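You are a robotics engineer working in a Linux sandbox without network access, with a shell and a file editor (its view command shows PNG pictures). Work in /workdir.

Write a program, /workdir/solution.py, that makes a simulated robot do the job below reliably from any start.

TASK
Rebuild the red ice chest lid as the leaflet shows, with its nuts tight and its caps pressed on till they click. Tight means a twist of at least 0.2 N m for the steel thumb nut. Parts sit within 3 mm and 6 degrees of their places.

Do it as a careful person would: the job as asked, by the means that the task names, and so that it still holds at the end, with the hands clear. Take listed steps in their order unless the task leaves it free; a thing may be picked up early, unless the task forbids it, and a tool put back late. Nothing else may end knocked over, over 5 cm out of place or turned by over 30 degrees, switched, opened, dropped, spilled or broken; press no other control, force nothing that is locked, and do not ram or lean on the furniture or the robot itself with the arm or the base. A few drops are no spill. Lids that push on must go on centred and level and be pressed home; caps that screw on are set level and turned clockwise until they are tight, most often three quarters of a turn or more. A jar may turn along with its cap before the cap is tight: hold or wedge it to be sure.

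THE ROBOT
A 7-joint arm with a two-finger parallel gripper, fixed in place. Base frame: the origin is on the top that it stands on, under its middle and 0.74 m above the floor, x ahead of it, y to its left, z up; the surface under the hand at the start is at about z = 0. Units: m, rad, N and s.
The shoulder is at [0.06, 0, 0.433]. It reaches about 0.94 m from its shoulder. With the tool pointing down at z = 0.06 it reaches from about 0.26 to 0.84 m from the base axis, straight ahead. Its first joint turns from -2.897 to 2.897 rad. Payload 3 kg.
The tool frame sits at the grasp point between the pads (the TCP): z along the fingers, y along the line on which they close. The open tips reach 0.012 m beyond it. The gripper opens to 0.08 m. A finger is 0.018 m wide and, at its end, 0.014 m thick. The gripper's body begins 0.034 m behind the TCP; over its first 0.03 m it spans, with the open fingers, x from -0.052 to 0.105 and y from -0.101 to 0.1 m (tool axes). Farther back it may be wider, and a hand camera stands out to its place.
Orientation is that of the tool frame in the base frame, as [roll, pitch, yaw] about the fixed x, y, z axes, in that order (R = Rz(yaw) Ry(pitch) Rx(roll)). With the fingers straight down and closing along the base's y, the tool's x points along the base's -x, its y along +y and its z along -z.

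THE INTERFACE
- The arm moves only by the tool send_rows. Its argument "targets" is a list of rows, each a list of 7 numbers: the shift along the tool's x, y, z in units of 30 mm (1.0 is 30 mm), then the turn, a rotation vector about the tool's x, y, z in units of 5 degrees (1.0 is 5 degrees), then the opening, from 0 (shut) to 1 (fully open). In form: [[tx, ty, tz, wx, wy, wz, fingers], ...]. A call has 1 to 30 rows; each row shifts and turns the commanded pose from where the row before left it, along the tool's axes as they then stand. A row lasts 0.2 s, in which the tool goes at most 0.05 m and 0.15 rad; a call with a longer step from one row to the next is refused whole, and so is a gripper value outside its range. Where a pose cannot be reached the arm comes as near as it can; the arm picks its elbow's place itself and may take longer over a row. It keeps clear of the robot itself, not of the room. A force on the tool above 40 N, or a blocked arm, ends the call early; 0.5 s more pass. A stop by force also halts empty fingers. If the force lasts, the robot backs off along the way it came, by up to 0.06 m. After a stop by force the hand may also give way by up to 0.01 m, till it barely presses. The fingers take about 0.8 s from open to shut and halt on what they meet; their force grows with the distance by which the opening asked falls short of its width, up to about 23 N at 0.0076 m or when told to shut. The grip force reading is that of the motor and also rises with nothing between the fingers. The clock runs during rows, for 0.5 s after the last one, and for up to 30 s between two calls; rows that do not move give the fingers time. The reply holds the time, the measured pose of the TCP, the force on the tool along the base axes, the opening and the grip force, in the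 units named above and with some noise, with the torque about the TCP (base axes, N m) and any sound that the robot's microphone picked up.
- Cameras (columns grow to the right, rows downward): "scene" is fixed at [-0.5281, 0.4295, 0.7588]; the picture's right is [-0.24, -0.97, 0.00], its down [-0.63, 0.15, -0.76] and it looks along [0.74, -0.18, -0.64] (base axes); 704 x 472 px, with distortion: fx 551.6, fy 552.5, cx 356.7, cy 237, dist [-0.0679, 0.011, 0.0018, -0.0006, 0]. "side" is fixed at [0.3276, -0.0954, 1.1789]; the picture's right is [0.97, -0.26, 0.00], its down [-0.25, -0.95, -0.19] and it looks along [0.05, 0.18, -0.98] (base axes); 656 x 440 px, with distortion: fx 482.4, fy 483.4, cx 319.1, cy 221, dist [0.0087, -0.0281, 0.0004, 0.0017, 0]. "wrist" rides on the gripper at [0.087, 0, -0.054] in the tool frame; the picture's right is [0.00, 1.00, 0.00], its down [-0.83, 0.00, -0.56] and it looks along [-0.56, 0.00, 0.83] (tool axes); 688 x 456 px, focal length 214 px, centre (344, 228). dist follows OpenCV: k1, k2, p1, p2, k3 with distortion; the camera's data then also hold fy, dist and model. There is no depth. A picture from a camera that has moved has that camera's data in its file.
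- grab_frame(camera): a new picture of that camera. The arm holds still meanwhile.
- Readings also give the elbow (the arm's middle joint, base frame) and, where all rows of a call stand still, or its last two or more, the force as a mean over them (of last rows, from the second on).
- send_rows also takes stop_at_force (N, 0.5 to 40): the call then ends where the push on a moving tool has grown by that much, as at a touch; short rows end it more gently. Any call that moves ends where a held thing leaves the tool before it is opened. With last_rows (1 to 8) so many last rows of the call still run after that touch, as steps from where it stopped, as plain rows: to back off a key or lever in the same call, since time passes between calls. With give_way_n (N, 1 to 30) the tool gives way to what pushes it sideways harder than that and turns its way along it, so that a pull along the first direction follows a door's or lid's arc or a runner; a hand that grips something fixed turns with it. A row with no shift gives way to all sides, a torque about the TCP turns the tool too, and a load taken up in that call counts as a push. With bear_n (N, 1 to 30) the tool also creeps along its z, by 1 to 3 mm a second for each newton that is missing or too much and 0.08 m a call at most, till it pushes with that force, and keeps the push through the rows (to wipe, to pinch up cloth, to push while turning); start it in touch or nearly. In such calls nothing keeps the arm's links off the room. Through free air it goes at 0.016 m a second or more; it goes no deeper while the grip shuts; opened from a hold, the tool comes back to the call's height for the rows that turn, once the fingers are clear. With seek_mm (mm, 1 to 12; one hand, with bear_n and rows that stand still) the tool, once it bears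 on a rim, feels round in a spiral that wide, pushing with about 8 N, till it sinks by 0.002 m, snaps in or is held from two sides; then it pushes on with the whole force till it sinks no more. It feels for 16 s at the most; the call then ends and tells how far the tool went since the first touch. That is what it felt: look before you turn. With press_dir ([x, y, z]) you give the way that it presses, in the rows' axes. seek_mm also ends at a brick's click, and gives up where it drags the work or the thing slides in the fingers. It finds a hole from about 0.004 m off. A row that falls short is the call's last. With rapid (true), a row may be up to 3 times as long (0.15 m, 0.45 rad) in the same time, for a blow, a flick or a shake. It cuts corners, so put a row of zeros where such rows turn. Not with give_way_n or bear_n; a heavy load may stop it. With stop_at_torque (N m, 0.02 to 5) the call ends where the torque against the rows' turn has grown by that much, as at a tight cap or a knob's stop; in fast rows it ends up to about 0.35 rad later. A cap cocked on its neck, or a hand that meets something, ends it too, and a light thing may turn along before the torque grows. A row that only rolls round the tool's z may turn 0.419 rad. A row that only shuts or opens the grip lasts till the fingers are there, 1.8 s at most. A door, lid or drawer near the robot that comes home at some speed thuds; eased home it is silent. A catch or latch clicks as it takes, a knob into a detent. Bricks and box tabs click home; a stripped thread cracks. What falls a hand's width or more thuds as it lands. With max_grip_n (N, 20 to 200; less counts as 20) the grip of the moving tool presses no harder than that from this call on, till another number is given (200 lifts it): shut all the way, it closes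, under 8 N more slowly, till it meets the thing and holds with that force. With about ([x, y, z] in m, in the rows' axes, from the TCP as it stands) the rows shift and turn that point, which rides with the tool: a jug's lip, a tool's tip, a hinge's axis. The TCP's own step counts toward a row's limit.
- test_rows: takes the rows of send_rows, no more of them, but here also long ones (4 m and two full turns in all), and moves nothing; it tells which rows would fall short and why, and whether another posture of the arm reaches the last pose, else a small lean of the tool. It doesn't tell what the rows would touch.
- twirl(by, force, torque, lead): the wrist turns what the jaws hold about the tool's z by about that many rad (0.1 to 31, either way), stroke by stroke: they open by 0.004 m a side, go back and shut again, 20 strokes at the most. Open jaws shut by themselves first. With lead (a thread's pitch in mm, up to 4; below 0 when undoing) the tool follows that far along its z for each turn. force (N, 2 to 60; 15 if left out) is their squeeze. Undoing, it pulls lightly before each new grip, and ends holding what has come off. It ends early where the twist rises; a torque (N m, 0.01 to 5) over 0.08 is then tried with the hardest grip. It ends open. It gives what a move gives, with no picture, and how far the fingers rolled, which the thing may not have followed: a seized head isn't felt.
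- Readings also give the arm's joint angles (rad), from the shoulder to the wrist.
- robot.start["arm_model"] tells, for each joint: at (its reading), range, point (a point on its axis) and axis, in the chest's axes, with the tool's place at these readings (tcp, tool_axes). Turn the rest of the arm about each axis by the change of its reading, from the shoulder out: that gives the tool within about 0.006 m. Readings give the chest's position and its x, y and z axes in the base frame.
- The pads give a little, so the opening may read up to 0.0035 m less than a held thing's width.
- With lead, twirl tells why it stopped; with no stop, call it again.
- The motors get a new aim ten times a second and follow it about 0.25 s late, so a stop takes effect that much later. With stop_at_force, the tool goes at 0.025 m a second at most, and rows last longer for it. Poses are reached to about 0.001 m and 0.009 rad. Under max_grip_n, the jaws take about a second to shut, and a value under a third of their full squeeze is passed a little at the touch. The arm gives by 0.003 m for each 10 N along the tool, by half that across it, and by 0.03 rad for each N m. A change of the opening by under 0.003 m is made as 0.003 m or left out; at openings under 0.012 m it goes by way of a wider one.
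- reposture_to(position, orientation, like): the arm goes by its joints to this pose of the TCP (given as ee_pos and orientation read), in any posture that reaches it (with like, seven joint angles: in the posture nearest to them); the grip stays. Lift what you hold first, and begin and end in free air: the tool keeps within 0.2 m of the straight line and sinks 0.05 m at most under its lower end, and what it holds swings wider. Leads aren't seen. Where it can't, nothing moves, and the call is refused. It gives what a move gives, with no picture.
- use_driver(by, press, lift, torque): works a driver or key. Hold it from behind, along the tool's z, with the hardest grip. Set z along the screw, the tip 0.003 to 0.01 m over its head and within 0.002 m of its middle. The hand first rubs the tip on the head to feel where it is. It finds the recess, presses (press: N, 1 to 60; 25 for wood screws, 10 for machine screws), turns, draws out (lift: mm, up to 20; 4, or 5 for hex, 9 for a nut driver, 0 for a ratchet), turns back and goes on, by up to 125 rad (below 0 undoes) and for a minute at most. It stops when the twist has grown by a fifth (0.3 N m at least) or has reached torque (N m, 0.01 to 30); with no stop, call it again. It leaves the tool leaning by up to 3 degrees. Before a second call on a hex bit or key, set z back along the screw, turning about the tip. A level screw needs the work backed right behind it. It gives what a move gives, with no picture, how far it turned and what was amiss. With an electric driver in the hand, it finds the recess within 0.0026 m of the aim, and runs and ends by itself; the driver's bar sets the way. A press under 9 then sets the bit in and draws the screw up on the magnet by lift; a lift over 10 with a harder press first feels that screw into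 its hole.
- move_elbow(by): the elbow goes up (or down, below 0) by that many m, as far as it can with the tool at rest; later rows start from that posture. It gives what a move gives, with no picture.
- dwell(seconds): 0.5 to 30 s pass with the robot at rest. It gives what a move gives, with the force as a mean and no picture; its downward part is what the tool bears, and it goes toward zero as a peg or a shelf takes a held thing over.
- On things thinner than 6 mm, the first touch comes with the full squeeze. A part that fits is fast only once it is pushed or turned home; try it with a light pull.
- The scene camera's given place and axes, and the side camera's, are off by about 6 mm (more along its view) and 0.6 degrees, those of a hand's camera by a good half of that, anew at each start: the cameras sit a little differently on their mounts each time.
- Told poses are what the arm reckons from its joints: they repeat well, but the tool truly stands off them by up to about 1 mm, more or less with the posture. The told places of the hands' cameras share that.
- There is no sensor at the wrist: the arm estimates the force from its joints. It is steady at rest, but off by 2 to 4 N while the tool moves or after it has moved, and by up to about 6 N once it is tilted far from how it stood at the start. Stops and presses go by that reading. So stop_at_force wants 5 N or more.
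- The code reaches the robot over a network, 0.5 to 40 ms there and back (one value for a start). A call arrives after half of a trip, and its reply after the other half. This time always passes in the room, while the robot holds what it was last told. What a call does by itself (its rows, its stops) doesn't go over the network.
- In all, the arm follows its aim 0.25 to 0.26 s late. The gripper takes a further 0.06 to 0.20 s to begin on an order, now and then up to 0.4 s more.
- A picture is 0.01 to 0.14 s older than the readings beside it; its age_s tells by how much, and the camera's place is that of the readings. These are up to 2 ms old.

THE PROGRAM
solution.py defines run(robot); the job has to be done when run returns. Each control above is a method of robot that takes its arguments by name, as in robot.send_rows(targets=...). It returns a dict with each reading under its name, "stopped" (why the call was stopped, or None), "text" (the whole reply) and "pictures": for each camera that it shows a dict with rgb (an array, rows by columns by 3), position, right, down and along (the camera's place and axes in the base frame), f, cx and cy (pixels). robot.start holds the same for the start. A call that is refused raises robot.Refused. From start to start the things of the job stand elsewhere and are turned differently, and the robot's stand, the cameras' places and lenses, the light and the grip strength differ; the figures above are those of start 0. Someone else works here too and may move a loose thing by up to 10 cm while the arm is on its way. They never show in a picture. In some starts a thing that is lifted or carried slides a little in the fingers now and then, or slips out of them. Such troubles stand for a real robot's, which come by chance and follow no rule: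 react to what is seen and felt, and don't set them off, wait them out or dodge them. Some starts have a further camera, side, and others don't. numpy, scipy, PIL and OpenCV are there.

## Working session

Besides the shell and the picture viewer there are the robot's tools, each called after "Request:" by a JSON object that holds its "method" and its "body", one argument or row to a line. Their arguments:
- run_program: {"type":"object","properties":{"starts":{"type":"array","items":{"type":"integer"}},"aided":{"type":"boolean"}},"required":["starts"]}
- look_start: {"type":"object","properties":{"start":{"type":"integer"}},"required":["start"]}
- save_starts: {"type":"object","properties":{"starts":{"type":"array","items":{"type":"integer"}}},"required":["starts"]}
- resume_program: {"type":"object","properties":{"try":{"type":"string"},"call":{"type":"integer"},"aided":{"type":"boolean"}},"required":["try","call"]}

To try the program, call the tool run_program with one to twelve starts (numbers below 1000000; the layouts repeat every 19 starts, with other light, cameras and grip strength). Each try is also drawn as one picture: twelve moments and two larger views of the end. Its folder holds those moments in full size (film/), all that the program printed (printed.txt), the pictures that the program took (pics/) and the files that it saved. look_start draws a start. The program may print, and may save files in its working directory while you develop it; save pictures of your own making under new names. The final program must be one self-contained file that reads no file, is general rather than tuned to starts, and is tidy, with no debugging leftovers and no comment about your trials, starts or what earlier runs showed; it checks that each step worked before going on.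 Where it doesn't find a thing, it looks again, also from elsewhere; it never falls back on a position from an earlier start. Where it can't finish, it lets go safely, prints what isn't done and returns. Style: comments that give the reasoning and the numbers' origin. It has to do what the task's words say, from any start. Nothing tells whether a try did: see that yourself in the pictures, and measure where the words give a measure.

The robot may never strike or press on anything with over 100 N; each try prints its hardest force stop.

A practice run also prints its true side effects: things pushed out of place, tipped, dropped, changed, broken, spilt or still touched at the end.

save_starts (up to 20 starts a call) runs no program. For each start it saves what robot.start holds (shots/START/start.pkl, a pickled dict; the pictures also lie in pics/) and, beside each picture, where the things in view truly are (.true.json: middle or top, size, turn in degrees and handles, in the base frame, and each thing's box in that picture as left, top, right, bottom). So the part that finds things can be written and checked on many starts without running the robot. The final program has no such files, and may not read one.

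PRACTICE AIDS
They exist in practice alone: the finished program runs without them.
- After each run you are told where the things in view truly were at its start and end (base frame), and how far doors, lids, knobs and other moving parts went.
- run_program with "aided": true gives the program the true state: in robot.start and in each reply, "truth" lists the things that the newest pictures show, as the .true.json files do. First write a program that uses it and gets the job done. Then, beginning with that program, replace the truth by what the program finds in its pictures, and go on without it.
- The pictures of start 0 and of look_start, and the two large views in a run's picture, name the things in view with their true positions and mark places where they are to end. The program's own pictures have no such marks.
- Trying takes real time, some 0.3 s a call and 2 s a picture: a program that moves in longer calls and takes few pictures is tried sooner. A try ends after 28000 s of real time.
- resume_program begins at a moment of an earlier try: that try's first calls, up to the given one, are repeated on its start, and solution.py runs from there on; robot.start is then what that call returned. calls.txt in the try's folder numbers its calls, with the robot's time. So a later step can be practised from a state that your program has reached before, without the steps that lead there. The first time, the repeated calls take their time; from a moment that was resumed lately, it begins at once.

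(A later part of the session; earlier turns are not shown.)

```bash
cd /workdir/dev; sed -n 270,536p src/60_hands.py
```

```text
        return self.doubted is not None

    def draw_in(self, reach):
        """Draw a part into line with the pads and measure it anew, as that shifts it along them by 2 to 4 mm."""
        arm, part = self.arm, reach.part
        self.shut(part.kind)
        drawn = arm.pose @ in_hand(part.pose, arm.pose, reach.grip)
        arm.set_fingers(reach.opening)
        fit = fit_part([self.eyes.snap()], Part(part.kind, level(*drawn[:2, 3], heading(drawn))), 5 * MM)
        note("drawn in", round(fit.support, 2), fit.count, (inverse(drawn) @ fit.pose)[:3, 3] / MM)
        if fit.support > 0.5 and fit.count > 15:
            part.pose = fit.pose

    def missed(self, part, message):
        """The Trouble after a grip that failed: the part was seen amiss, or has been upset."""
        part.doubt()
        if part.awry:
            self.bench.discard(part)
        return Missing(message, part.pose)

    def pick(self, reach):
        """Look once more from above a part, take it and lift it. Gives False if it has to be planned anew."""
        arm, part, grip = self.arm, reach.part, reach.grip
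        kind, upward, hover, boxes = part.kind, part.pose[:3, 2], reach.way.poses[0], self.bench.obstacles(part)
        arm.set_fingers(reach.opening)
        arm.travel(hover, reach.way.posture)
        self.inspect(part)
        goal = part.pose @ grip.pose
        if not PERIOD[kind]:
            goal[:3, :3] = hover[:3, :3]
        if (part.kind != kind or part.pose[:3, 2] @ upward < 0 or differ(goal, reach.way.poses[-1]) > 0.03
                or arm.hand_gap(goal[None], reach.opening, boxes)[0] < -1.5 * MM):
            return False
        self.way_out = [goal @ shift(z=-self.HOVER)]
        stopped = arm.move(goal @ shift(z=-0.035))
        for force in (self.TOUCH, 1.5 * self.TOUCH) * (not stopped):   # the first stop may be a false one
            if arm.move(goal, stop_at_force=force) in (None, OUT_OF_REACH) or arm.told("passed its limit"):
                break
        barred = arm.told(OUT_OF_REACH)
        short = np.linalg.norm(arm.pose[:3, 3] - goal[:3, 3]) > (5 * MM if barred else 2.5 * MM)
        if short:
            arm.vain.append(goal)
        if short and not barred:
            raise self.missed(part, f"the fingers did not get down to the {kind}")
        if short or self.has_moved(part):
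            self.back_out()
            return False
        if grip.span > grip.width and not grip.rough:
            self.draw_in(reach)
        self.shut(kind)
        gripped = arm.pose
        if not self.feels(kind, grip):
            width = arm.opening
            arm.set_fingers(reach.opening)
            raise self.missed(part, f"the fingers closed to {width / MM:.0f} mm on the {kind}")
        if part.awry and arm.move(shift(z=15 * MM) @ arm.aim, step=0.004, stop_at_force=9) and not arm.dropped:
            arm.set_fingers(reach.opening)
            raise self.missed(part, f"the {kind} is stuck")
        self.bench.loose = [other for other in self.bench.loose if other is not part]
        self.grip, self.origin = grip, part.pose
        self.hold(Part(kind, in_hand(part.pose, gripped, grip), 1.0))
        if way := self.lifting(self.bench.held, arm.aim, grip, boxes):
            self.way_out = list(way.poses[-2::-1])
        self.carefully(self.back_out())
        return True

    def take(self, plan):
        """Pick what `plan()` gives; plan anew if it gives nothing yet, or if a close look changes the plan."""
        for _ in range(20):
            if (reach := plan()) and self.pick(reach):
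                return
        raise Trouble("no part could be taken")

    # -- setting down --

    def plan_place(self, places, held, grip, prices=0.0):
        """The cheapest Way that sets the held part down in one of the poses, or None."""
        opening = min(WIDE, grip.width + 6 * MM)
        ends, hand = np.array(places) @ inverse(held.pose), hand_spheres(opening)
        # A hand that leans far back has little room above the table, and may have gripped a little low.
        ends[:, 2, 3] += np.maximum(0, 1 * MM - clearance([TABLE], carry(ends, hand[:, :3]), hand[:, 3]))
        return self.arm.way_in(ends, opening, self.bench.obstacles(held), held.spheres, self.LIFT, prices)

    def bring(self, way):
        """Carry the held part along a way until it is over the end."""
        self.arm.travel(way.poses[0], way.posture)
        self.way_out = list(way.poses[-2::-1])
        self.carefully(self.arm.move(*way.poses[1:-1], step=0.02, stop_at_force=15))

    def let_go(self):
        """Ease off first, or the fingertips would be pressed onto whatever bears the part."""
        self.arm.move(shift(z=1.2 * MM) @ self.arm.aim)
        self.arm.set_fingers(self.grip.width + 6 * MM)
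        self.hold(None)

    def set_down(self, way, part):
        """Carry the held part along a Way and lower it till it touches; it should then lie as `part` says."""
        arm, goal = self.arm, way.poses[-1]
        self.bring(way)
        self.carefully(arm.move(shift(z=min(15 * MM, arm.aim[2, 3] - goal[2, 3])) @ goal))
        # The first stop may be a false one. The heavy shell sags in the grip, and so touches early.
        for _ in range(2):
            if arm.pose[2, 3] > goal[2, 3] + (8 if part.kind in WHOLE and arm.reading["stopped"] else 2) * MM:
                arm.move(shift(z=-1 * MM) @ goal, step=0.003, stop_at_force=self.TOUCH)
                self.carefully()
        self.let_go()
        # A level leg would take the part along: leave straight upward wherever the stand allows.
        upward = [shift(z=z) @ arm.aim for z in np.linspace(self.LIFT, 0.01, 5)]
        if np.isfinite(arm.postures([upward], arm.opening, self.bench.furniture())[1][0]):
            self.way_out = upward[:1]
        if self.grip.rough:
            self.bench.strays.append(part)
        elif part.kind in WHOLE:
            self.bench.shell = part.pose
        else:
            self.bench.loose.append(part)
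        self.back_out()
        self.eyes.round_up()

    def free_places(self, kind, yaws, boxes, margin):
        """Poses in which a part would lie on bare table, `margin` off the boxes."""
        body = SHAPES[kind].spheres
        body = body[body[:, 2] < 6 * MM]
        places = np.array([level(*spot[:2], heading(self.bench.frame) + yaw)
                           for spot, yaw in product(self.eyes.table_points(0.03), yaws)])
        places = places[self.bench.is_table(carry(places, body[:, :3]))]
        return places[clearance(boxes + STAND, carry(places, body[:, :3]), body[:, 3]) > margin]

    def awkwardness(self, part, spots):
        """How hard the part would be to take at each spot: for walls, neighbours and the arm's reach."""
        cramped = np.min([box.distance(spots + (0, 0, 0.08)) for box in self.bench.furniture() + STAND], 0)
        crowded = np.min([box.distance(spots) for box in self.bench.obstacles(part)], 0) - part.shape.radius
        stretch = np.abs(np.linalg.norm(spots[:, :2] - AXIS, axis=1) - 0.48)
        return 10 * (np.maximum(0, 0.125 - cramped) + np.maximum(0, 0.03 - crowded) + np.maximum(0, stretch - 0.18))

    def put_aside(self, onward=lambda grip: 0.0):
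        """Set the held part down on a free spot near by, from which it can be taken in a good grip."""
        arm, bench, held, rough = self.arm, self.bench, self.bench.held, self.grip.rough
        yaws = np.arange(0, 360, 30) * DEG
        places = self.free_places(held.kind, yaws if PERIOD[held.kind] else (0,), bench.obstacles() + bench.reserved,
                                  0.024 if rough else 0.015)
        spots = places[:, :3, 3]
        price = np.linalg.norm(spots[:, :2] - arm.pose[:2, 3], axis=1) + self.awkwardness(held, spots)
        # Each spot is tried in all its free turns; the place that the part came from comes last.
        choices = [places[(spots == spot).all(1)] for spot in dict.fromkeys(map(tuple, spots[np.argsort(price)]))][:12]
        if not PERIOD[held.kind]:
            choices = [[choice[0] @ turn(z=yaw) for yaw in yaws] for choice in choices]
        rests = [pose for _, pose in releases(held.kind, self.grip)[:24:3]] if rough else [np.eye(4)]
        for rest, choice in product(rests, choices):
            if way := self.plan_place(choice @ rest, held, self.grip):
                part = Part(held.kind, choice[way.choice], 1.0)
                if (reach := self.plan_pick(part, onward)) and reach.way.cost < self.REGRIP:
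                    return self.set_down(way, part)
        if way := self.plan_place([self.origin], held, self.grip):
            return self.set_down(way, Part(held.kind, self.origin, 1.0))
        raise Trouble(f"there is no free spot for the {held.kind}")

    def clear(self, in_way, areas=()):
        """Move all parts that are `in_way` to places outside the areas; gives whether any was moved."""
        kept, moved = self.bench.reserved, False
        self.bench.reserved, self.depth = kept + list(areas), self.depth + 1
        try:
            for _ in range(30):
                if not (parts := list(filter(in_way, self.bench.loose))):
                    break
                reach, moved = self.plan_any(parts), True
                if reach and self.pick(reach):
                    self.put_aside()
        except Blocked as trouble:
            note(trouble)
        finally:
            self.bench.reserved, self.depth = kept, self.depth - 1
        return moved

    def make_way(self, part, onward):
        """Move the parts that block the hand's way to a part, or the lift after it; gives whether any was moved."""
        near = [other for other in self.bench.loose if other is not part and apart(other.pose, part.pose) < 0.4]
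        if self.depth > 2 or not (reach := self.plan_pick(part, onward, near)):
            return False
        reach = self.plan_pick(part, onward, [other for other in near if self.plan_pick(other)]) or reach
        body = Part(part.kind, reach.grip.held)
        down, up = (np.concatenate([np.linspace(a, b, 8) for a, b in zip(way.poses, way.poses[1:])])
                    for way in (reach.way, reach.lift))

        def blocks(other):
            boxes = [other.box(3 * MM)]
            return other is not part and apart(other.pose, part.pose) > 5 * MM and min(
                clearance(boxes, carry(poses, shape[:, :3]), shape[:, 3]).min() - margin for poses, shape, margin in (
                    (down, hand_spheres(reach.opening), 0), (up, hand_spheres(reach.grip.width + 6 * MM), 0),
                    (up[:-7], body.spheres, 0), (up[:1], body.spheres, 6 * MM))) < 0

        return self.clear(blocks, [body.within(pose).box(0.06) for pose in reach.lift.poses])

    def stands(self, spots, boxes):
        """The dozen best pairs of poses that bring the shut fingers down on one of the spots."""
        touches, prices = touches_at(spots)
        gaps = self.arm.hand_gap(touches, 0, boxes, table=False)
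        prices = prices + 100 * np.maximum(0, 8 * MM - gaps)
        order = [k for k in np.argsort(prices) if gaps[k] > 0][:200]
        ways = np.array([[touch @ shift(z=-self.HOVER), touch] for touch in touches[order]]).reshape(-1, 2, 4, 4)
        costs = self.arm.postures(ways, 0, boxes)[1] + prices[order]
        return ways[[k for k in np.argsort(costs)[:12] if np.isfinite(costs[k])]]

    def strokes(self, part, moves, boxes):
        """Ways to set the shut fingers to a part, each with a stroke and the move that this should make.

        Hard parts follow fingertips that stand on them. Foam clings to the table as it does to the
        tips, and follows only part of the way: it is better pushed from behind.
        """
        soft = "foam" in part.kind
        for move in moves if soft else ():
            line = part.pose[:3, 3] + (0, 0, 6 * MM) - np.arange(0, 0.09, 1 * MM)[:, None] * unit(move)
            yield self.stands(line[part.box().distance(line) > 12 * MM][:15:7], boxes + [part.box()]), move, move
        ways = self.stands(carry(part.pose, np.array(TOPS[part.kind]) * MM), boxes)
        for move in moves:
            yield ways, move * (1 + soft), move

    def plan_drag(self, part):
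        """The Way by which the shut fingers slide a part to where it can be taken, or toward there; or None."""
        boxes, body = self.bench.obstacles(part), part.spheres
        moves = np.array([(far * np.cos(angle), far * np.sin(angle), 0)
                          for far, angle in product((0.03, 0.06, 0.09), np.arange(0, 360, 15) * DEG)])
        # On its way the part must come no closer to anything than it is now, or than 5 mm.
        swept = body[:, :3] + np.linspace(0, moves, 9, axis=1)[:, :, None]
        gaps = clearance(boxes + STAND, swept, body[:, 3])
        moves = moves[(gaps.min(1) > min(gaps[0, 0], 5 * MM) - 0.5 * MM) & self.bench.is_table(swept[:, -1])]
        price = self.awkwardness(part, part.pose[:3, 3] + moves) + np.linalg.norm(moves, axis=1)
        fallback, now = None, self.awkwardness(part, part.pose[None, :3, 3])
        for ways, stroke, move in self.strokes(part, moves[np.argsort(price)[:20]], boxes):
            paths = np.array([[hover, touch, shift(*stroke / 2) @ touch, shift(*stroke) @ touch, shift(*stroke) @ hover]
                              for hover, touch in ways]).reshape(-1, 5, 4, 4)
            postures, costs = self.arm.postures(paths, 0, boxes)
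            if np.isfinite(costs).any():
                best = np.argmin(costs + np.arange(len(costs)) / 10)
                way = Way(costs[best], paths[best], postures[best])
                if self.plan_pick(Part(part.kind, shift(*move) @ part.pose), ignoring=[part]):
                    return way
                if fallback is None and self.awkwardness(part, part.pose[None, :3, 3] + move) < now:
                    fallback = way
        return fallback

    def drag(self, part):
        """Slide a flat part that cannot be gripped where it lies; gives whether there was a way to.

        The fingertips go 2 mm lower than their spot, which on top of a part presses with about 5 N.
        """
        arm, before = self.arm, part.pose
        way = self.plan_drag(part) if part.kind in TOPS and not part.awry else None
        if way is None:
            return False
        arm.set_fingers(0)
        arm.travel(way.poses[0], way.posture)
        self.inspect(part)
        if differ(part.pose, before) > 0.02:
            return True
        hover, touch, middle, end, _ = shift(*part.pose[:3, 3] - before[:3, 3]) @ way.poses
        self.way_out, above = [hover], shift(z=4 * MM) @ touch
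        if arm.move(above @ shift(z=-0.03)) or arm.move(above, stop_at_force=8):
            arm.vain.append(touch)
            raise Missing(f"the fingers did not get down to the {part.kind}", part.pose)
        arm.move(shift(z=-2 * MM) @ touch, step=0.002)
        arm.move(shift(z=-2 * MM) @ end, step=0.005, stop_at_force=15)
        self.way_out = [shift(*(0, 0, 6 * MM) + 3 * MM * unit((touch - end)[:3, 3])) @ arm.aim, arm.aim @ shift(z=-self.HOVER)]
        self.back_out()
        arm.set_fingers(WIDE)
        self.eyes.search(shift(*(middle - touch)[:3, 3]) @ part.pose, 0.09)
        return True
```

```bash
cd /workdir/dev; sed -n 1,270p src/70_job.py
```

```text
# ---------------------------------------------------------------------------
# The leaflet's steps.
# ---------------------------------------------------------------------------

PITCH = 1 * MM      # of the studs' thread
THREAD = 5.7 * MM   # a nut that rests on its stud has this far to go


@dataclass
class Fit:
    """How a kind of part goes into its seat. Heights are in mm above the seat."""
    touch: float     # it first meets its pocket, stud or posts here,
    short: float     # is let go here,
    entered: float   # or here at the highest;
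    face: float      # then the fingertips press on a face this high,
    fingers: float   # this far apart,
    force: float     # with this force (N)


FOAM_FIT, PLATE_FIT = Fit(18, 3.5, 9, 30.5, 20, 6), Fit(17, 0, 4, 8, 12, 8)
FITS = {"long foam": FOAM_FIT, "short foam": FOAM_FIT, "hinge": PLATE_FIT, "latch": PLATE_FIT,
        "nut": Fit(9, THREAD / MM, 8, 18, 12, 11), "liner": Fit(17, 0, 12, 31, 0, 10), "cap": Fit(13, 3, 8, 17, 0, 25)}


class Job:
    def __init__(self, robot):
        self.bench = Bench()
        self.arm = Arm(robot, self.bench.obstacles)
        self.eyes = Eyes(self.arm, self.bench)
        self.hands = Hands(self.arm, self.bench, self.eyes)

    # -- planning --

    def placed(self, seat):
        """The part in its seat, in the base frame."""
        return seat.within(self.bench.shell)

    def plan_mount(self, seat, held_pose, grip):
        """The cheapest Way that brings a part, held like this, to where it is let go; or None."""
        pose, prices = self.placed(seat).pose @ shift(z=FITS[seat.kind].short * MM), 0.0
        places = [pose @ turn(z=yaw) for yaw in np.arange(0, 2 * np.pi - 0.01, PERIOD[seat.kind] or 15 * DEG)]
        if seat.kind == "nut":   # only an upright hand with 40 degrees of room can turn it
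            if held_pose[2, 2] > -0.99:
                return None
            boxes, opening = self.bench.obstacles(), grip.width + 8 * MM
            postures, costs = self.arm.postures([[place @ inverse(held_pose)] for place in places], opening, boxes)
            rooms = [sum(self.arm.rolling_room(q, opening, boxes)) if np.isfinite(cost) else 0
                     for q, cost in zip(postures, costs)]
            prices = np.array([8 / min(room, 29) if room >= 4 else np.inf for room in rooms])
        return self.hands.plan_place(places, Part(seat.kind, held_pose), grip, prices)

    def onward(self, seat):
        """For Hands.plan_pick: what it costs to get to a seat with a part in a grip."""
        known = {}

        def cost(grip):
            key = tuple((grip.held if PERIOD[seat.kind] else grip.held[:, 2:]).round(3).ravel())
            if key not in known:
                way = self.plan_mount(seat, grip.held, grip)
                known[key] = way.cost if way else Hands.REGRIP
            return known[key]
        return cost

    def hardship(self, shell):
        """The cost of the worst seat, were the shell in this pose."""
        bench, worst = self.bench, 0.0
        before = bench.shell, bench.mounted, bench.loose
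        try:
            for count, seat in enumerate(STEPS):
                bench.shell, bench.mounted, bench.loose = shell, STEPS[:count], []
                onward, best = self.onward(seat), Hands.REGRIP
                for grip in sorted(grips_for(seat.kind), key=lambda grip: grip.price):
                    if best > max(worst, grip.price + 0.5) and grip.price < 3:
                        best = min(best, grip.price + onward(grip))
                note("hardship", seat.kind, round(best, 1))
                worst = max(worst, best)
                if worst >= Hands.REGRIP:
                    break
        finally:
            bench.shell, bench.mounted, bench.loose = before
        return worst

    def onward_to(self, kind, places, prices=0.0):
        """For Hands.plan_pick: what it costs to set the whole shell or lid down in one of the places."""
        def cost(grip):
            way = self.hands.plan_place(places, Part(kind, grip.held), grip, prices)
            return way.cost if way else Hands.REGRIP
        return cost

    def choose_site(self):
        """A place for the shell where the hand gets at every seat, with the fewest parts in the way."""
        bench = self.bench
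        places = self.hands.free_places("shell", np.arange(0, 360, 45) * DEG, bench.obstacles(*bench.loose), 0.02)
        work = carry(places, np.c_[np.vstack([STUDS, POSTS]), np.full(7, 0.1)])
        cramped = np.min([box.distance(work) for box in bench.furniture() + STAND], (0, 2))
        stretch = np.abs(np.linalg.norm(work[..., :2] - AXIS, axis=-1) - 0.5).max(1)
        brink = carry(inverse(bench.frame), work)[..., 1].min(1) - bench.bounds[1]
        spots = np.array([part.pose[:3, 3] for part in bench.loose])
        sizes = np.array([part.shape.radius for part in bench.loose])
        blocking = np.array([Part("shell", place).box(0.015).distance(spots) < sizes for place in places])
        price = (blocking @ (1 + 20 * sizes) + 60 * np.maximum(0, 0.125 - cramped) + 60 * np.maximum(0, stretch - 0.18)
                 + 40 * np.maximum(0, 0.12 - brink) + np.linalg.norm(places[:, :2, 3] - bench.nest[:2, 3], axis=1))
        home = self.onward_to("lid", *self.landings())
        loose, bench.loose = bench.loose, []
        try:
            for place in places[np.argsort(price)[:20]]:
                moves = ((Part("shell", bench.nest), self.onward_to("shell", [place])), (Part("lid", place), home))
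                reaches = (self.hands.plan_pick(*move) for move in moves)
                note("site", (inverse(bench.frame) @ place)[:2, 3], heading(inverse(bench.frame) @ place) / DEG)
                if all(reach and reach.way.cost < Hands.REGRIP for reach in reaches) and self.hardship(place) < 4:
                    return place
        finally:
            bench.loose = loose
        raise Trouble("there is no place where the arm can work on the shell")

    def plan_push(self, side):
        """The Way by which the shut fingers push the lid into its nest from a side, or None.

        `side` is a unit vector in the nest's frame. The fingertips pass just over the 12 mm cleat,
        from 45 mm out to 2 mm beyond where the opposite cleat stops the lid.
        """
        bench, paths = self.bench, []
        inward, outward = np.arctan2(-side[1], -side[0]) / DEG, bench.nest[:3, :3] @ side
        for along, (yaw, tilt) in product((0, -20, 20), ((0, 30), (0, 15), (0, 0), (0, 43), (180, 0), (180, -15))):
            lead = TIP * abs(np.sin(tilt * DEG)) + FINGER * np.cos(tilt * DEG)
            x, y, _ = side * (SHELL_SIZE + lead - 3 * MM) / MM + np.cross(side, (0, 0, along))
            end = bench.nest @ Grip(x, y, 15, inward + yaw, 0, 0, tilt).pose
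            paths.append([shift(*outward * 0.045 + (0, 0, Hands.LIFT)) @ end, shift(*outward * 0.045) @ end, end])
        boxes = bench.furniture() + [box for seat in STEPS for box in seat.within(bench.nest @ shift(z=0.016)).boxes()]
        postures, costs = self.arm.postures(paths, 0, boxes)
        costs += 100 * np.maximum(0, 12 * MM - self.arm.hand_gap(np.array(paths)[:, -1], 0, [], table=False))
        best = np.argmin(costs + np.arange(len(costs)) / 20)
        return Way(costs[best], np.array(paths[best]), postures[best]) if np.isfinite(costs[best]) else None

    def landings(self):
        """Places, with prices, in which the lid rests on two cleats and can be pushed off them."""
        xs, ys = ([sign for sign in (-1, 1) if self.plan_push(sign * axis)] for axis in np.eye(3)[:2])
        offsets = np.array([(x * off, y * off, 9) for x, y, off in product(xs, ys, (8, 16, 26))]).reshape(-1, 3) * MM
        return [self.bench.nest @ shift(*offset) for offset in offsets], 10 * np.abs(offsets[:, 0])

    # -- fetching --

    def candidates(self, kind):
        """The likeliest parts of a kind; failing those, unchecked ones that may have been taken amiss."""
        bench = self.bench
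        if kind in WHOLE:
            return [Part(kind, bench.shell, 1.0)]
        likely = sorted([part for part in bench.loose if part.merit > 0.25], key=lambda part: -part.merit)
        wanted = NEEDED[kind] - sum(part.kind == kind for part in bench.mounted)
        return ([part for part in likely if part.kind == kind][:wanted]
                or [part for part in likely if part.kind in rivals_of(kind) and part.merit < 1])

    def plan_fetch(self, kind, onward):
        """For Hands.take: the cheapest Reach for a part of a kind; or None, after a step toward one."""
        arm, hands, eyes = self.arm, self.hands, self.eyes
        if not self.candidates(kind):
            arm.set_fingers(WIDE)
            eyes.survey([])
        if not self.candidates(kind):   # it may have been knocked over, or lie on the lid
            eyes.hunt(Part(kind, self.bench.shell))
        if not (parts := self.candidates(kind)):
            for part in self.bench.loose:
                part.doubt()
            raise Trouble(f"no {kind} was found")
        if parts[0].kind == kind:
            return hands.plan_any(parts, onward)
        eyes.check(parts[-1:])
        return None

    def fetch(self, seat):
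        """Get a part into the hand, in a grip that serves for its seat; gives the Way there."""
        hands = self.hands
        hands.clear(lambda part: part.awry)
        for _ in range(4):
            onward = self.onward(seat)
            hands.take(lambda: self.plan_fetch(seat.kind, onward))
            if not hands.grip.rough and (way := self.plan_mount(seat, self.bench.held.pose, hands.grip)):
                return way
            hands.put_aside(onward)
            for part in [part for part in self.bench.loose if part.awry and self.placed(seat).box(0.1).distance(part.middle) < 0]:
                self.bench.discard(part)   # it may bar the seat only because it was seen amiss
            self.eyes.round_up()
        raise Trouble(f"the {seat.kind}'s seat is out of reach")

    # -- mounting --

    def line_up(self, seat, way):
        """Bring the held part over its seat, and give the correction that a last picture asks for."""
        bench, hands = self.bench, self.hands
        for again in (False, True):
            hands.bring(way)
            shell = bench.shell_in(self.eyes.snap(), self.placed(seat).pose[:3, 3])
            if shell is not None:
                return way, shell @ inverse(bench.shell)
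            if again or seat.kind == "liner":   # it hides most of the shell, which was measured just before
                return way, np.eye(4)
            hands.carefully(hands.back_out())
            self.eyes.follow_shell()
            if not (way := self.plan_mount(seat, bench.held.pose, hands.grip)):
                raise Trouble(f"the {seat.kind}'s seat is out of reach")

    def insert(self, kind, goal):
        """Lower the held part into its seat; if it catches, push harder and then feel for the way in."""
        arm, hands, fit = self.arm, self.hands, FITS[kind]

        def height():
            hands.carefully()
            note("down", (arm.pose[:3, 3] - goal[:3, 3]) / MM)
            return (arm.pose[2, 3] - goal[2, 3]) / MM

        above = min((fit.touch - fit.short + 4) * MM, arm.aim[2, 3] - goal[2, 3])
        hands.carefully(arm.move(shift(z=above) @ goal, step=0.015))
        end = goal if kind == "cap" or "foam" in kind else shift(z=-1.5 * MM) @ goal
        arm.move(end, step=0.003, stop_at_force=Hands.TOUCH)
        if height() > 1.5:
            arm.move(shift(z=2 * MM) @ arm.aim)
            arm.move(end, step=0.003, stop_at_force=10)
        for radius in (3, 6):
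            if height() > 2:
                arm.call("send_rows", targets=[[0] * 6 + [arm.fingers / WIDE]] * 5, bear_n=10, seek_mm=radius,
                         press_dir=(-arm.pose[2, :3]).tolist())
                arm.aim = arm.pose
        # A round part that has gone 7 mm aside has slid down beside its stud or post.
        if not -6 < height() < fit.entered - fit.short or (not PERIOD[kind] and apart(arm.pose, goal) > 7 * MM):
            raise Trouble(f"the {kind} did not go into its seat")

    def press(self, part, snaps=-1):
        """Press on a part with the fingertips; gives how far it stands above its seat, in mm.

        It is pressed harder once more if it stands high, or if no more than `snaps` have been heard.
        """
        arm, fit = self.arm, FITS[part.kind]
        top = carry(part.pose, [(0, 0, fit.face * MM)])[0]
        lowest = carry(arm.aim, [(-FINGER * np.clip(arm.aim[2, 0] / 0.1, -1, 1), 0, TIP)])[0]
        room = max(part.shape.height, fit.touch * MM) + (fit.entered + 3 - fit.face) * MM
        clear = shift(z=top[2] + room - lowest[2]) @ arm.aim
        # As near the middle of the face as the robot's stand allows.
        starts = np.array([shift(*(top - lowest)[:2] * share) @ clear for share in (1, 0.75, 0.5, 0.25, 0)])
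        gaps = arm.hand_gap(shift(z=-room - 2 * MM) @ starts[:-1], fit.fingers * MM, [], table=False)
        start = starts[np.argmax(np.append(gaps > 3 * MM, True))]
        if fit is PLATE_FIT and apart(start, starts[0]) > 2.5 * MM:
            return 0.0   # a fingertip would land on the stud; the plate's nut will bring it down
        goal = shift(z=-room) @ start
        arm.move(clear)
        arm.set_fingers(fit.fingers * MM)
        arm.move(start)
        for force in (fit.force, 1.4 * fit.force):
            # The arm gives by 0.3 mm for each newton, so the rows have to aim that much deeper.
            arm.move(shift(z=-(0.4 * force - 0.4) * MM) @ goal, step=0.002, stop_at_force=force)
            height = (arm.pose[2, 3] - goal[2, 3]) / MM
            note("pressed", (arm.pose[:3, 3] - goal[:3, 3]) / MM)
            if height < 1.8 and arm.snaps > snaps:
                break
        arm.move(start, clear)
        arm.set_fingers(self.hands.grip.width + 8 * MM)
        return height

    def turning_room(self, opening):
        """How far the hand can roll back and forth round a nut, 290 degrees in all at most."""
        arm, step, ends = self.arm, 10 * DEG, []
        for way, count in zip((-1, 1), arm.rolling_room(arm.joints, opening, self.bench.obstacles())):
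            low, high = 0, count + 1   # the robot knows best where its own body stops it
            while high - low > 1:
                middle = count if high > count else (low + high) // 2
                low, high = (middle, high) if arm.can_roll(way * middle * step) else (low, middle)
            ends.append(way * low * step)
        excess = max(0, ends[1] - ends[0] - 290 * DEG)
        return ends[0] + excess / 2, ends[1] - excess / 2

    def shell_turned(self, stud):
```

```bash
cd /workdir/dev; sed -n 270,506p src/70_job.py; cat src/80_run.py; cat tail_log.py tail_run.py build.sh
```

```text
    def shell_turned(self, stud):
        """Whether a new picture shows the shell turned clockwise about a stud."""
        bench, view, pivot = self.bench, self.eyes.snap(), shift(*stud)
        for angle in np.arange(0, -22, -7) * DEG:
            fit = EdgeFit([view], bench.shell_edges, pivot @ turn(z=angle) @ inverse(pivot) @ bench.shell,
                          (2 * MM, 2 * MM, 0.5 * MM, 0, 0, 4 * DEG), bright=True, pivot=pivot)
            if fit.support > 0.7 and fit.count > 15:
                note("turned", round(fit.support, 2), fit.count, heading(inverse(bench.shell) @ fit.pose) / DEG)
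                if heading(inverse(bench.shell) @ fit.pose) > -2.5 * DEG:
                    return False
                bench.shell = shift(z=-fit.pose[2, 3]) @ fit.pose
                return True
        note("turned?", round(fit.support, 2), fit.count)
        return False

    def screw_down(self, goal, way_left):
        """Turn a nut, which has `way_left` to its seat, stroke by stroke until it is tight.

        It seats after 5.7 to 7 turns, as the thread takes up to a turn to catch. From then on the
        fingers slip on it, at 0.3 to 0.5 N m, or a shell that stands free turns along, at about as
        much. Such a shell is therefore watched after every 10 degrees of the last turns.
        """
        arm, hands, bench = self.arm, self.hands, self.bench
        opening, start = hands.grip.width + 8 * MM, arm.aim
        back, forth = self.turning_room(opening)
        note("room", back / DEG, forth / DEG)
        if forth - back < 25 * DEG:
            arm.vain.append(goal)
            raise Trouble("the hand has no room to turn the nut")
        hands.hold(None)
        free, nearly = apart(bench.shell, bench.nest) > 0.02, THREAD / PITCH - 0.3
        angle, turns, twists, tight = 0.0, (THREAD - way_left) / PITCH, 0, False

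        def roll_to(target, sink=0.0, **options):
            nonlocal angle
            stopped = arm.roll(target - angle, sink, **options)
            if stopped:   # rows turn one way only, so the angle lies between the two ends
                low = min(angle, target) - 0.3
                target = low + (heading(inverse(start) @ arm.aim) - low) % (2 * np.pi)
            angle = target
            return stopped

        for _ in range(150):
            arm.set_fingers(opening)
            roll_to(back, arm.aim[2, 3] - goal[2, 3] + min(turns * PITCH, THREAD - 1 * MM))
            hands.shut("nut")
            if not hands.feels("nut", hands.grip):
                bench.strays.append(Part("nut", shift(*arm.pose[:3, 3])))
                raise Trouble("the nut came off its stud")
            stopped = None
            while angle < forth - 1 * DEG and not (stopped or tight):
                before, step = angle, max(10 * DEG, (nearly - turns) * 2 * np.pi) if free else np.inf
                stopped = roll_to(min(forth, angle + step), stop_at_torque=0.3)
                turns += (angle - before) / (2 * np.pi)
                tight = free and (stopped or turns > nearly) and self.shell_turned(goal[:3, 3])
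            # The joints' friction can pass for a twist in one stroke, and a weak grip may never show one.
            twists = twists + 1 if stopped else 0
            note("turns", round(turns, 2), twists)
            if tight or (turns > nearly + 1.6 and twists > 1) or turns > nearly + 3:
                break
        else:
            raise Trouble("the nut would not turn")
        arm.set_fingers(opening)
        roll_to(0.0)

    def is_seated(self, seat, views):
        """Whether the pictures show the part in its seat, to the task's 3 mm and 6 degrees."""
        bench, part = self.bench, self.placed(seat)
        deck = Box(SHELL_SIZE * (-1, -1, 0), SHELL_SIZE - (0, 0, 1 * MM), bench.shell)
        fit = fit_part(views, part, 4 * MM, [deck])
        change = inverse(part.pose) @ fit.pose
        note("verify", seat.kind, round(fit.support, 2), fit.count, change[:2, 3] / MM, heading(change) / DEG)
        return fit.support > 0.45 and fit.count > 15 and apart(fit.pose, part.pose) < 3 * MM and abs(heading(change)) < 6 * DEG

    def confirm(self, seat):
        """Count a part as mounted if pictures show it so. Nuts and caps have been felt and heard."""
        bench, eyes = self.bench, self.eyes
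        bench.mounted.append(seat)
        self.arm.set_fingers(WIDE)
        views = self.persist(eyes.follow_shell, 2)
        spot = self.placed(seat).middle
        if PERIOD[seat.kind] and not (self.is_seated(seat, views)
                                      or self.is_seated(seat, eyes.look_round(spot, spot[None], (0.12, 0.12)))):
            bench.mounted.remove(seat)
            bench.strays.append(self.placed(seat))
            raise Trouble(f"the {seat.kind} does not show in its seat")
        eyes.portraits = views

    def install(self, seat, way):
        arm, hands, snaps = self.arm, self.hands, self.arm.snaps
        way, change = self.line_up(seat, way)
        goal, part = change @ way.poses[-1], self.placed(seat).within(change)
        self.insert(seat.kind, goal)
        part.pose[:2, 3] += (arm.pose[:2, 3] - goal[:2, 3]) * (apart(arm.pose, goal) > 1.5 * MM)
        if seat.kind == "nut":
            start = arm.aim
            self.screw_down(goal, THREAD)
            if 1.8 < (height := self.press(part)) < 8:
                arm.move(start)
                self.screw_down(goal, min(height * MM, THREAD))
                height = self.press(part)
        else:
            hands.let_go()
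            height = self.press(part, snaps if seat.kind == "cap" else -1)
        hands.back_out()
        if not (arm.snaps > snaps or abs(height) < 1.8 if seat.kind == "cap" else abs(height) < 3):
            self.bench.strays.append(part)
            raise Trouble(f"the {seat.kind} stands {height:.0f} mm off its seat")

    def fell_into(self, seat):
        """Whether a part that was found after some trouble lies in the seat after all."""
        pose = self.placed(seat).pose
        for part in self.bench.loose if PERIOD[seat.kind] else ():
            if part.kind == seat.kind and min(differ(part.pose @ turn(z=k * PERIOD[seat.kind]), pose) for k in (0, 1)) < 7 * MM:
                self.bench.loose.remove(part)
                return True
        return False

    # -- moving the whole --

    def move_whole(self, kind, places, prices=0.0):
        """Carry the shell or the lid to the handiest of the places; gives that place."""
        hands = self.hands
        hands.take(lambda: self.plan_fetch(kind, self.onward_to(kind, places, prices)))
        way = hands.plan_place(places, self.bench.held, hands.grip, prices)
        if way is None:
            raise Trouble(f"the {kind}'s place is out of reach")
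        hands.set_down(way, Part(kind, places[way.choice]))
        return places[way.choice]

    def push_home(self, landing):
        """Push the lid off the two cleats that it has landed on, and see that it lies in its nest."""
        arm, hands, bench = self.arm, self.hands, self.bench
        offset = (inverse(bench.nest) @ landing)[:3, 3]
        arm.set_fingers(0)
        for axis in (1, 0):
            way = self.plan_push(np.sign(offset) * np.eye(3)[axis])
            if way is None:
                raise Trouble("the lid cannot be pushed into its nest")
            arm.travel(way.poses[0], way.posture)
            hands.way_out = list(way.poses[-2::-1])
            if arm.move(way.poses[1], stop_at_force=10):
                raise Trouble("the fingers did not get down beside the lid")
            arm.move(way.poses[2], step=0.004, stop_at_force=18)
            hands.back_out()
        arm.set_fingers(WIDE)
        views = self.eyes.look_round((*bench.nest[:2, 3], DECK), carry(bench.nest, RIM[::4, 0]), (0.17, 0.17))
        fit = EdgeFit(views, bench.shell_edges, bench.nest, (2.5 * MM, 2.5 * MM, 0, 0, 0, 1 * DEG), bright=True)
        note("home", round(fit.support, 2), fit.count, fit.change * fit.spread / MM)
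        if fit.support < 0.48 or differ(fit.pose, bench.nest) > 4 * MM:   # a lid left on a cleat gets 0.36 at most
            raise Trouble("the lid does not lie in its nest")
        bench.shell = bench.nest

    # -- the job as a whole --

    def recover(self, trouble):
        """Get the hand free and empty, and look for whatever has gone astray."""
        arm, hands, bench, eyes = self.arm, self.hands, self.bench, self.eyes
        if held := bench.held:
            hands.shut(held.kind)
            if not hands.feels(held.kind, hands.grip):
                hands.hold(None)
                fallen = held.within(arm.pose)
                if held.kind in WHOLE:
                    bench.shell = level(*fallen.pose[:2, 3], heading(fallen.pose))
                else:
                    bench.strays.append(fallen)
        hands.back_out()
        if bench.held:
            hands.carefully()
            seat = next((seat for seat in STEPS if seat.kind == held.kind and seat not in bench.mounted), None)
            hands.put_aside(self.onward(seat) if seat else lambda grip: 0.0)
        arm.set_fingers(WIDE)
        eyes.round_up()
        if isinstance(trouble, Missing):
            eyes.search(trouble.place)
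        if held:
            eyes.follow_shell()

    def persist(self, step, tries=10):
        """Do a step, and after any trouble tidy up and try again."""
        trouble = None
        for _ in range(tries):
            try:
                if trouble:
                    self.recover(trouble)
                return step()
            except Trouble as caught:
                trouble = caught
                say(f"{trouble}; trying again")
        raise trouble

    def mount(self, seat):
        def step():
            if seat not in self.bench.mounted:
                if not self.fell_into(seat):
                    self.install(seat, self.fetch(seat))
                self.confirm(seat)
        self.persist(step)

    def vacate(self, area):
        """Move all parts off an area."""
        def inside(part):
            return part.awry or area.distance(part.spheres[:, :3]).min() < 4 * MM
        self.hands.clear(inside)

    def endangered(self):
        """The small parts that the hand could hardly get at once the lid has grown."""
        bench = self.bench
        near = [part for part in bench.loose if not PERIOD[part.kind] and apart(part.pose, bench.shell) < 0.25]
        bench.mounted = STEPS
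        reaches = [self.hands.plan_pick(part, ignoring=bench.loose) for part in near]
        bench.mounted = []
        return [part for part, reach in zip(near, reaches) if reach is None or reach.way.cost > 3]

    def rebuild(self):
        """Follow the leaflet. Where the robot's stand overhangs the nest, the work is done beside it."""
        bench, hands, eyes = self.bench, self.hands, self.eyes
        eyes.survey(eyes.find_shell())
        eyes.portraits = self.persist(eyes.follow_shell)
        self.persist(eyes.take_stock)
        bench.reserved.append(Part("lid", bench.nest).box(0.04))
        cramped = self.hardship(bench.nest) >= Hands.REGRIP
        if cramped:
            site = self.choose_site()
            area = Part("lid", site).box(0.015)
            bench.reserved.append(area)
            self.persist(lambda: self.vacate(area))
            self.persist(lambda: self.move_whole("shell", [site]))
            eyes.portraits = self.persist(eyes.follow_shell)
        self.persist(lambda: hands.clear(self.endangered().__contains__))
        for seat in STEPS:
            self.mount(seat)
        if cramped:
            landing = self.persist(lambda: self.move_whole("lid", *self.landings()))
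            self.persist(lambda: self.push_home(landing), 4)

    def finish(self):
        """Leave the hand empty, open and well clear of the work."""
        arm, hands, bench = self.arm, self.hands, self.bench
        hands.back_out()
        if bench.held and hands.feels(bench.held.kind, hands.grip):
            with suppress(Trouble):
                hands.put_aside()
        if bench.held and hands.feels(bench.held.kind, hands.grip):   # with no free spot, onto whatever is below
            above = arm.aim
            arm.move(shift(z=-above[2, 3] + TIP) @ above, step=0.005, stop_at_force=Hands.TOUCH)
            hands.let_go()
            arm.move(above)
        hands.hold(None)
        arm.set_fingers(WIDE)
        if bench.shell is not None:
            poses = self.eyes.aims((*bench.shell[:2, 3], DECK), (0.32,))
            self.eyes.look(poses, np.maximum(poses[:, 2, 3] - 0.18, 0))

    def undone(self):
        left = [seat.kind for seat in STEPS if seat not in self.bench.mounted]
        if self.bench.shell is not None and apart(self.bench.shell, self.bench.nest) > 0.01:
            left.append("the lid back in its nest")
        return left


def run(robot):
    job = Job(robot)
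    try:
        job.rebuild()
    except Trouble as trouble:
        print(f"Stopped, because {trouble}. Not done: {', '.join(job.undone()) or 'the last check'}.")
    else:
        print("The lid is rebuilt.")
    try:
        job.finish()
    except Trouble as trouble:
        print(f"The hand could not withdraw: {trouble}.")
class Logged:
    """Development only."""
    PLAIN = ("t", "ee_pos", "orientation", "force", "mean force", "ft_torque", "opening", "gripper_force", "joint angles", "elbow", "chest position", "chest axes", "joints allow a turn about the tool's z of")
    def __init__(self, robot):
        self.r = robot; self.start = robot.start; self.Refused = robot.Refused; self.n = 0
        self.f = open("log.txt", "w"); self.pics = []; self.last = robot.start; self.truth = robot.start.get("truth")
        global say, LOG, note
        np.set_printoptions(suppress=True, precision=2, linewidth=200)
        note = lambda *w: self.note('#', *w)
        LOG = self
        def say(*w):
            print(*w); self.note("## ", *w)
    def note(self, *w):
        print(*w, file=self.f, flush=True)
    def __getattr__(self, name):
        def call(**k):
            self.n += 1
            if self.last.get("t", 0) > 2500: raise SystemError("development time cap")
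            short = {a: (np.round(np.sum(b, 0)[:6] * [30, 30, 30, 5, 5, 5], 1).tolist() + [round(b[-1][6] * 80, 1), len(b)] if a == "targets" else np.round(b, 3).tolist() if isinstance(b, (list, float)) else b) for a, b in k.items() if a not in ("like", "orientation")}
            try:
                r = getattr(self.r, name)(**k)
            except self.Refused as e:
                self.note(self.n, name, k if name == "reposture_to" else short, "REFUSED", e); raise
            if name == "grab_frame":
                self.truth = r.get("truth"); self.note(self.n, name, "pic", len(self.pics))
                self.pics.append(dict(n=self.n, truth=self.truth, reading={a: self.last[a] for a in ("ee_pos", "orientation", "opening")}, held=(lambda h: h and (h.kind, h.pose))(self.__dict__.get("job") and self.job.bench.held), shell=self.__dict__.get("job") and self.job.bench.shell))
            elif "ee_pos" in r:
                self.last = r
                extra = " | ".join(l for l in r["text"].split("\n") if l and l.split(":")[0] not in self.PLAIN)
                self.note(self.n, f"t{r['t']:.0f}", name, *short.values(), "->", r["ee_pos"], "F", r.get("mean force", r["force"]), "T", r["ft_torque"], "op", r["opening"], r["gripper_force"], *(["q", np.round(r["joint angles"], 2).tolist()] if name == "reposture_to" else []), "<<" + extra + ">>" if extra else "")
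            else:
                self.note(self.n, name, *short.values(), r["text"][:200])
            job = self.__dict__.get("job")
            if job and job.bench.held and r.get("truth") and "ee_pos" in r:
                held = job.bench.held
                T = shift(*r["ee_pos"]); T[:3, :3] = Rotation.from_euler("xyz", r["orientation"]).as_matrix()
                c = (T @ held.box().frame)[:3, 3]
                ts = [t for t in r["truth"] if held.kind.split()[0] in t["name"]]
                if ts:
                    t = min(ts, key=lambda t: np.linalg.norm(t["centre"] - c))
                    self.note("   inhand", (T[:3, :3].T @ (t["centre"] - c) / MM).round(1), "yaw", round(wrap(t["yaw"] * DEG - heading(T @ held.pose), np.pi) / DEG, 1), "tilt", t["tilt"])
            return r
        return call


_run, _init, _mount, _recover = run, Job.__init__, Job.mount, Job.recover
def run(robot):
    import pickle, time, traceback
    robot = Logged(robot)
    troubles = []
    def dump(job):
        b = job.bench
        return dict(n=robot.n, pic=len(robot.pics), frame=b.frame, nest=b.nest, shell=b.shell, leaflet=b.leaflet, wood=np.packbits(b.wood), bounds=b.bounds,
                    loose=[(p.kind, p.pose.copy(), p.merit) for p in b.loose], mounted=[STEPS.index(p) for p in b.mounted],
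                    held=b.held and (b.held.kind, b.held.pose), strays=[(p.kind, p.pose) for p in b.strays],
                    reading={a: job.arm.reading[a] for a in ("ee_pos", "orientation", "opening", "joint angles")})
    def init(self, r):
        _init(self, r); robot.job = self
    def recover(self, trouble):
        troubles.append(dict(dump(self), why=str(trouble)))
        _recover(self, trouble)
    def mount(self, seat):
        note("=====", seat.kind, "cpu", round(time.process_time()))
        _mount(self, seat)
        for t in robot.truth or []:
            c = carry(inverse(self.placed(seat).pose), [t["centre"]])[0]
            if np.linalg.norm(c) < 0.03 and seat.kind.split()[0] in t["name"]: note("TRUTH", t["name"], c / MM, t["yaw"], t["tilt"], t["foot_top_z"])
    _pick = Hands.pick
    def pick(self, reach):
        g = reach.grip
        note("pick", reach.part.kind, "at", (inverse(self.bench.frame) @ reach.part.pose)[:3, 3] / MM, "cost", round(float(reach.way.cost), 1), "price", round(float(g.price), 1), "lean", round(np.arccos(-reach.way.poses[-1][2, 2]) / DEG), "rough" * g.rough, "awry" * bool(reach.part.awry))
        return _pick(self, reach)
    Job.__init__, Job.mount, Job.recover, Hands.pick = init, mount, recover, pick
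    try:
        _run(robot)
    except Exception:
        note(traceback.format_exc()); raise
    finally:
        job = robot.job
        pickle.dump(dict(pics=robot.pics, mount=job.eyes.mount, shell=job.bench.shell, deck=job.eyes.deck_colour, lens=job.eyes.lens.pose, troubles=troubles, end=dump(job)), open("state.pkl", "wb"))
#!/bin/bash
# build.sh [tail.py ...] : concatenates the sources (and optional development tails) into solution.py
cd /workdir; cat dev/src/*.py > dev/sol.py; cat dev/sol.py "$@" > solution.py; python3 -c "import ast;ast.parse(open('solution.py').read())"
```

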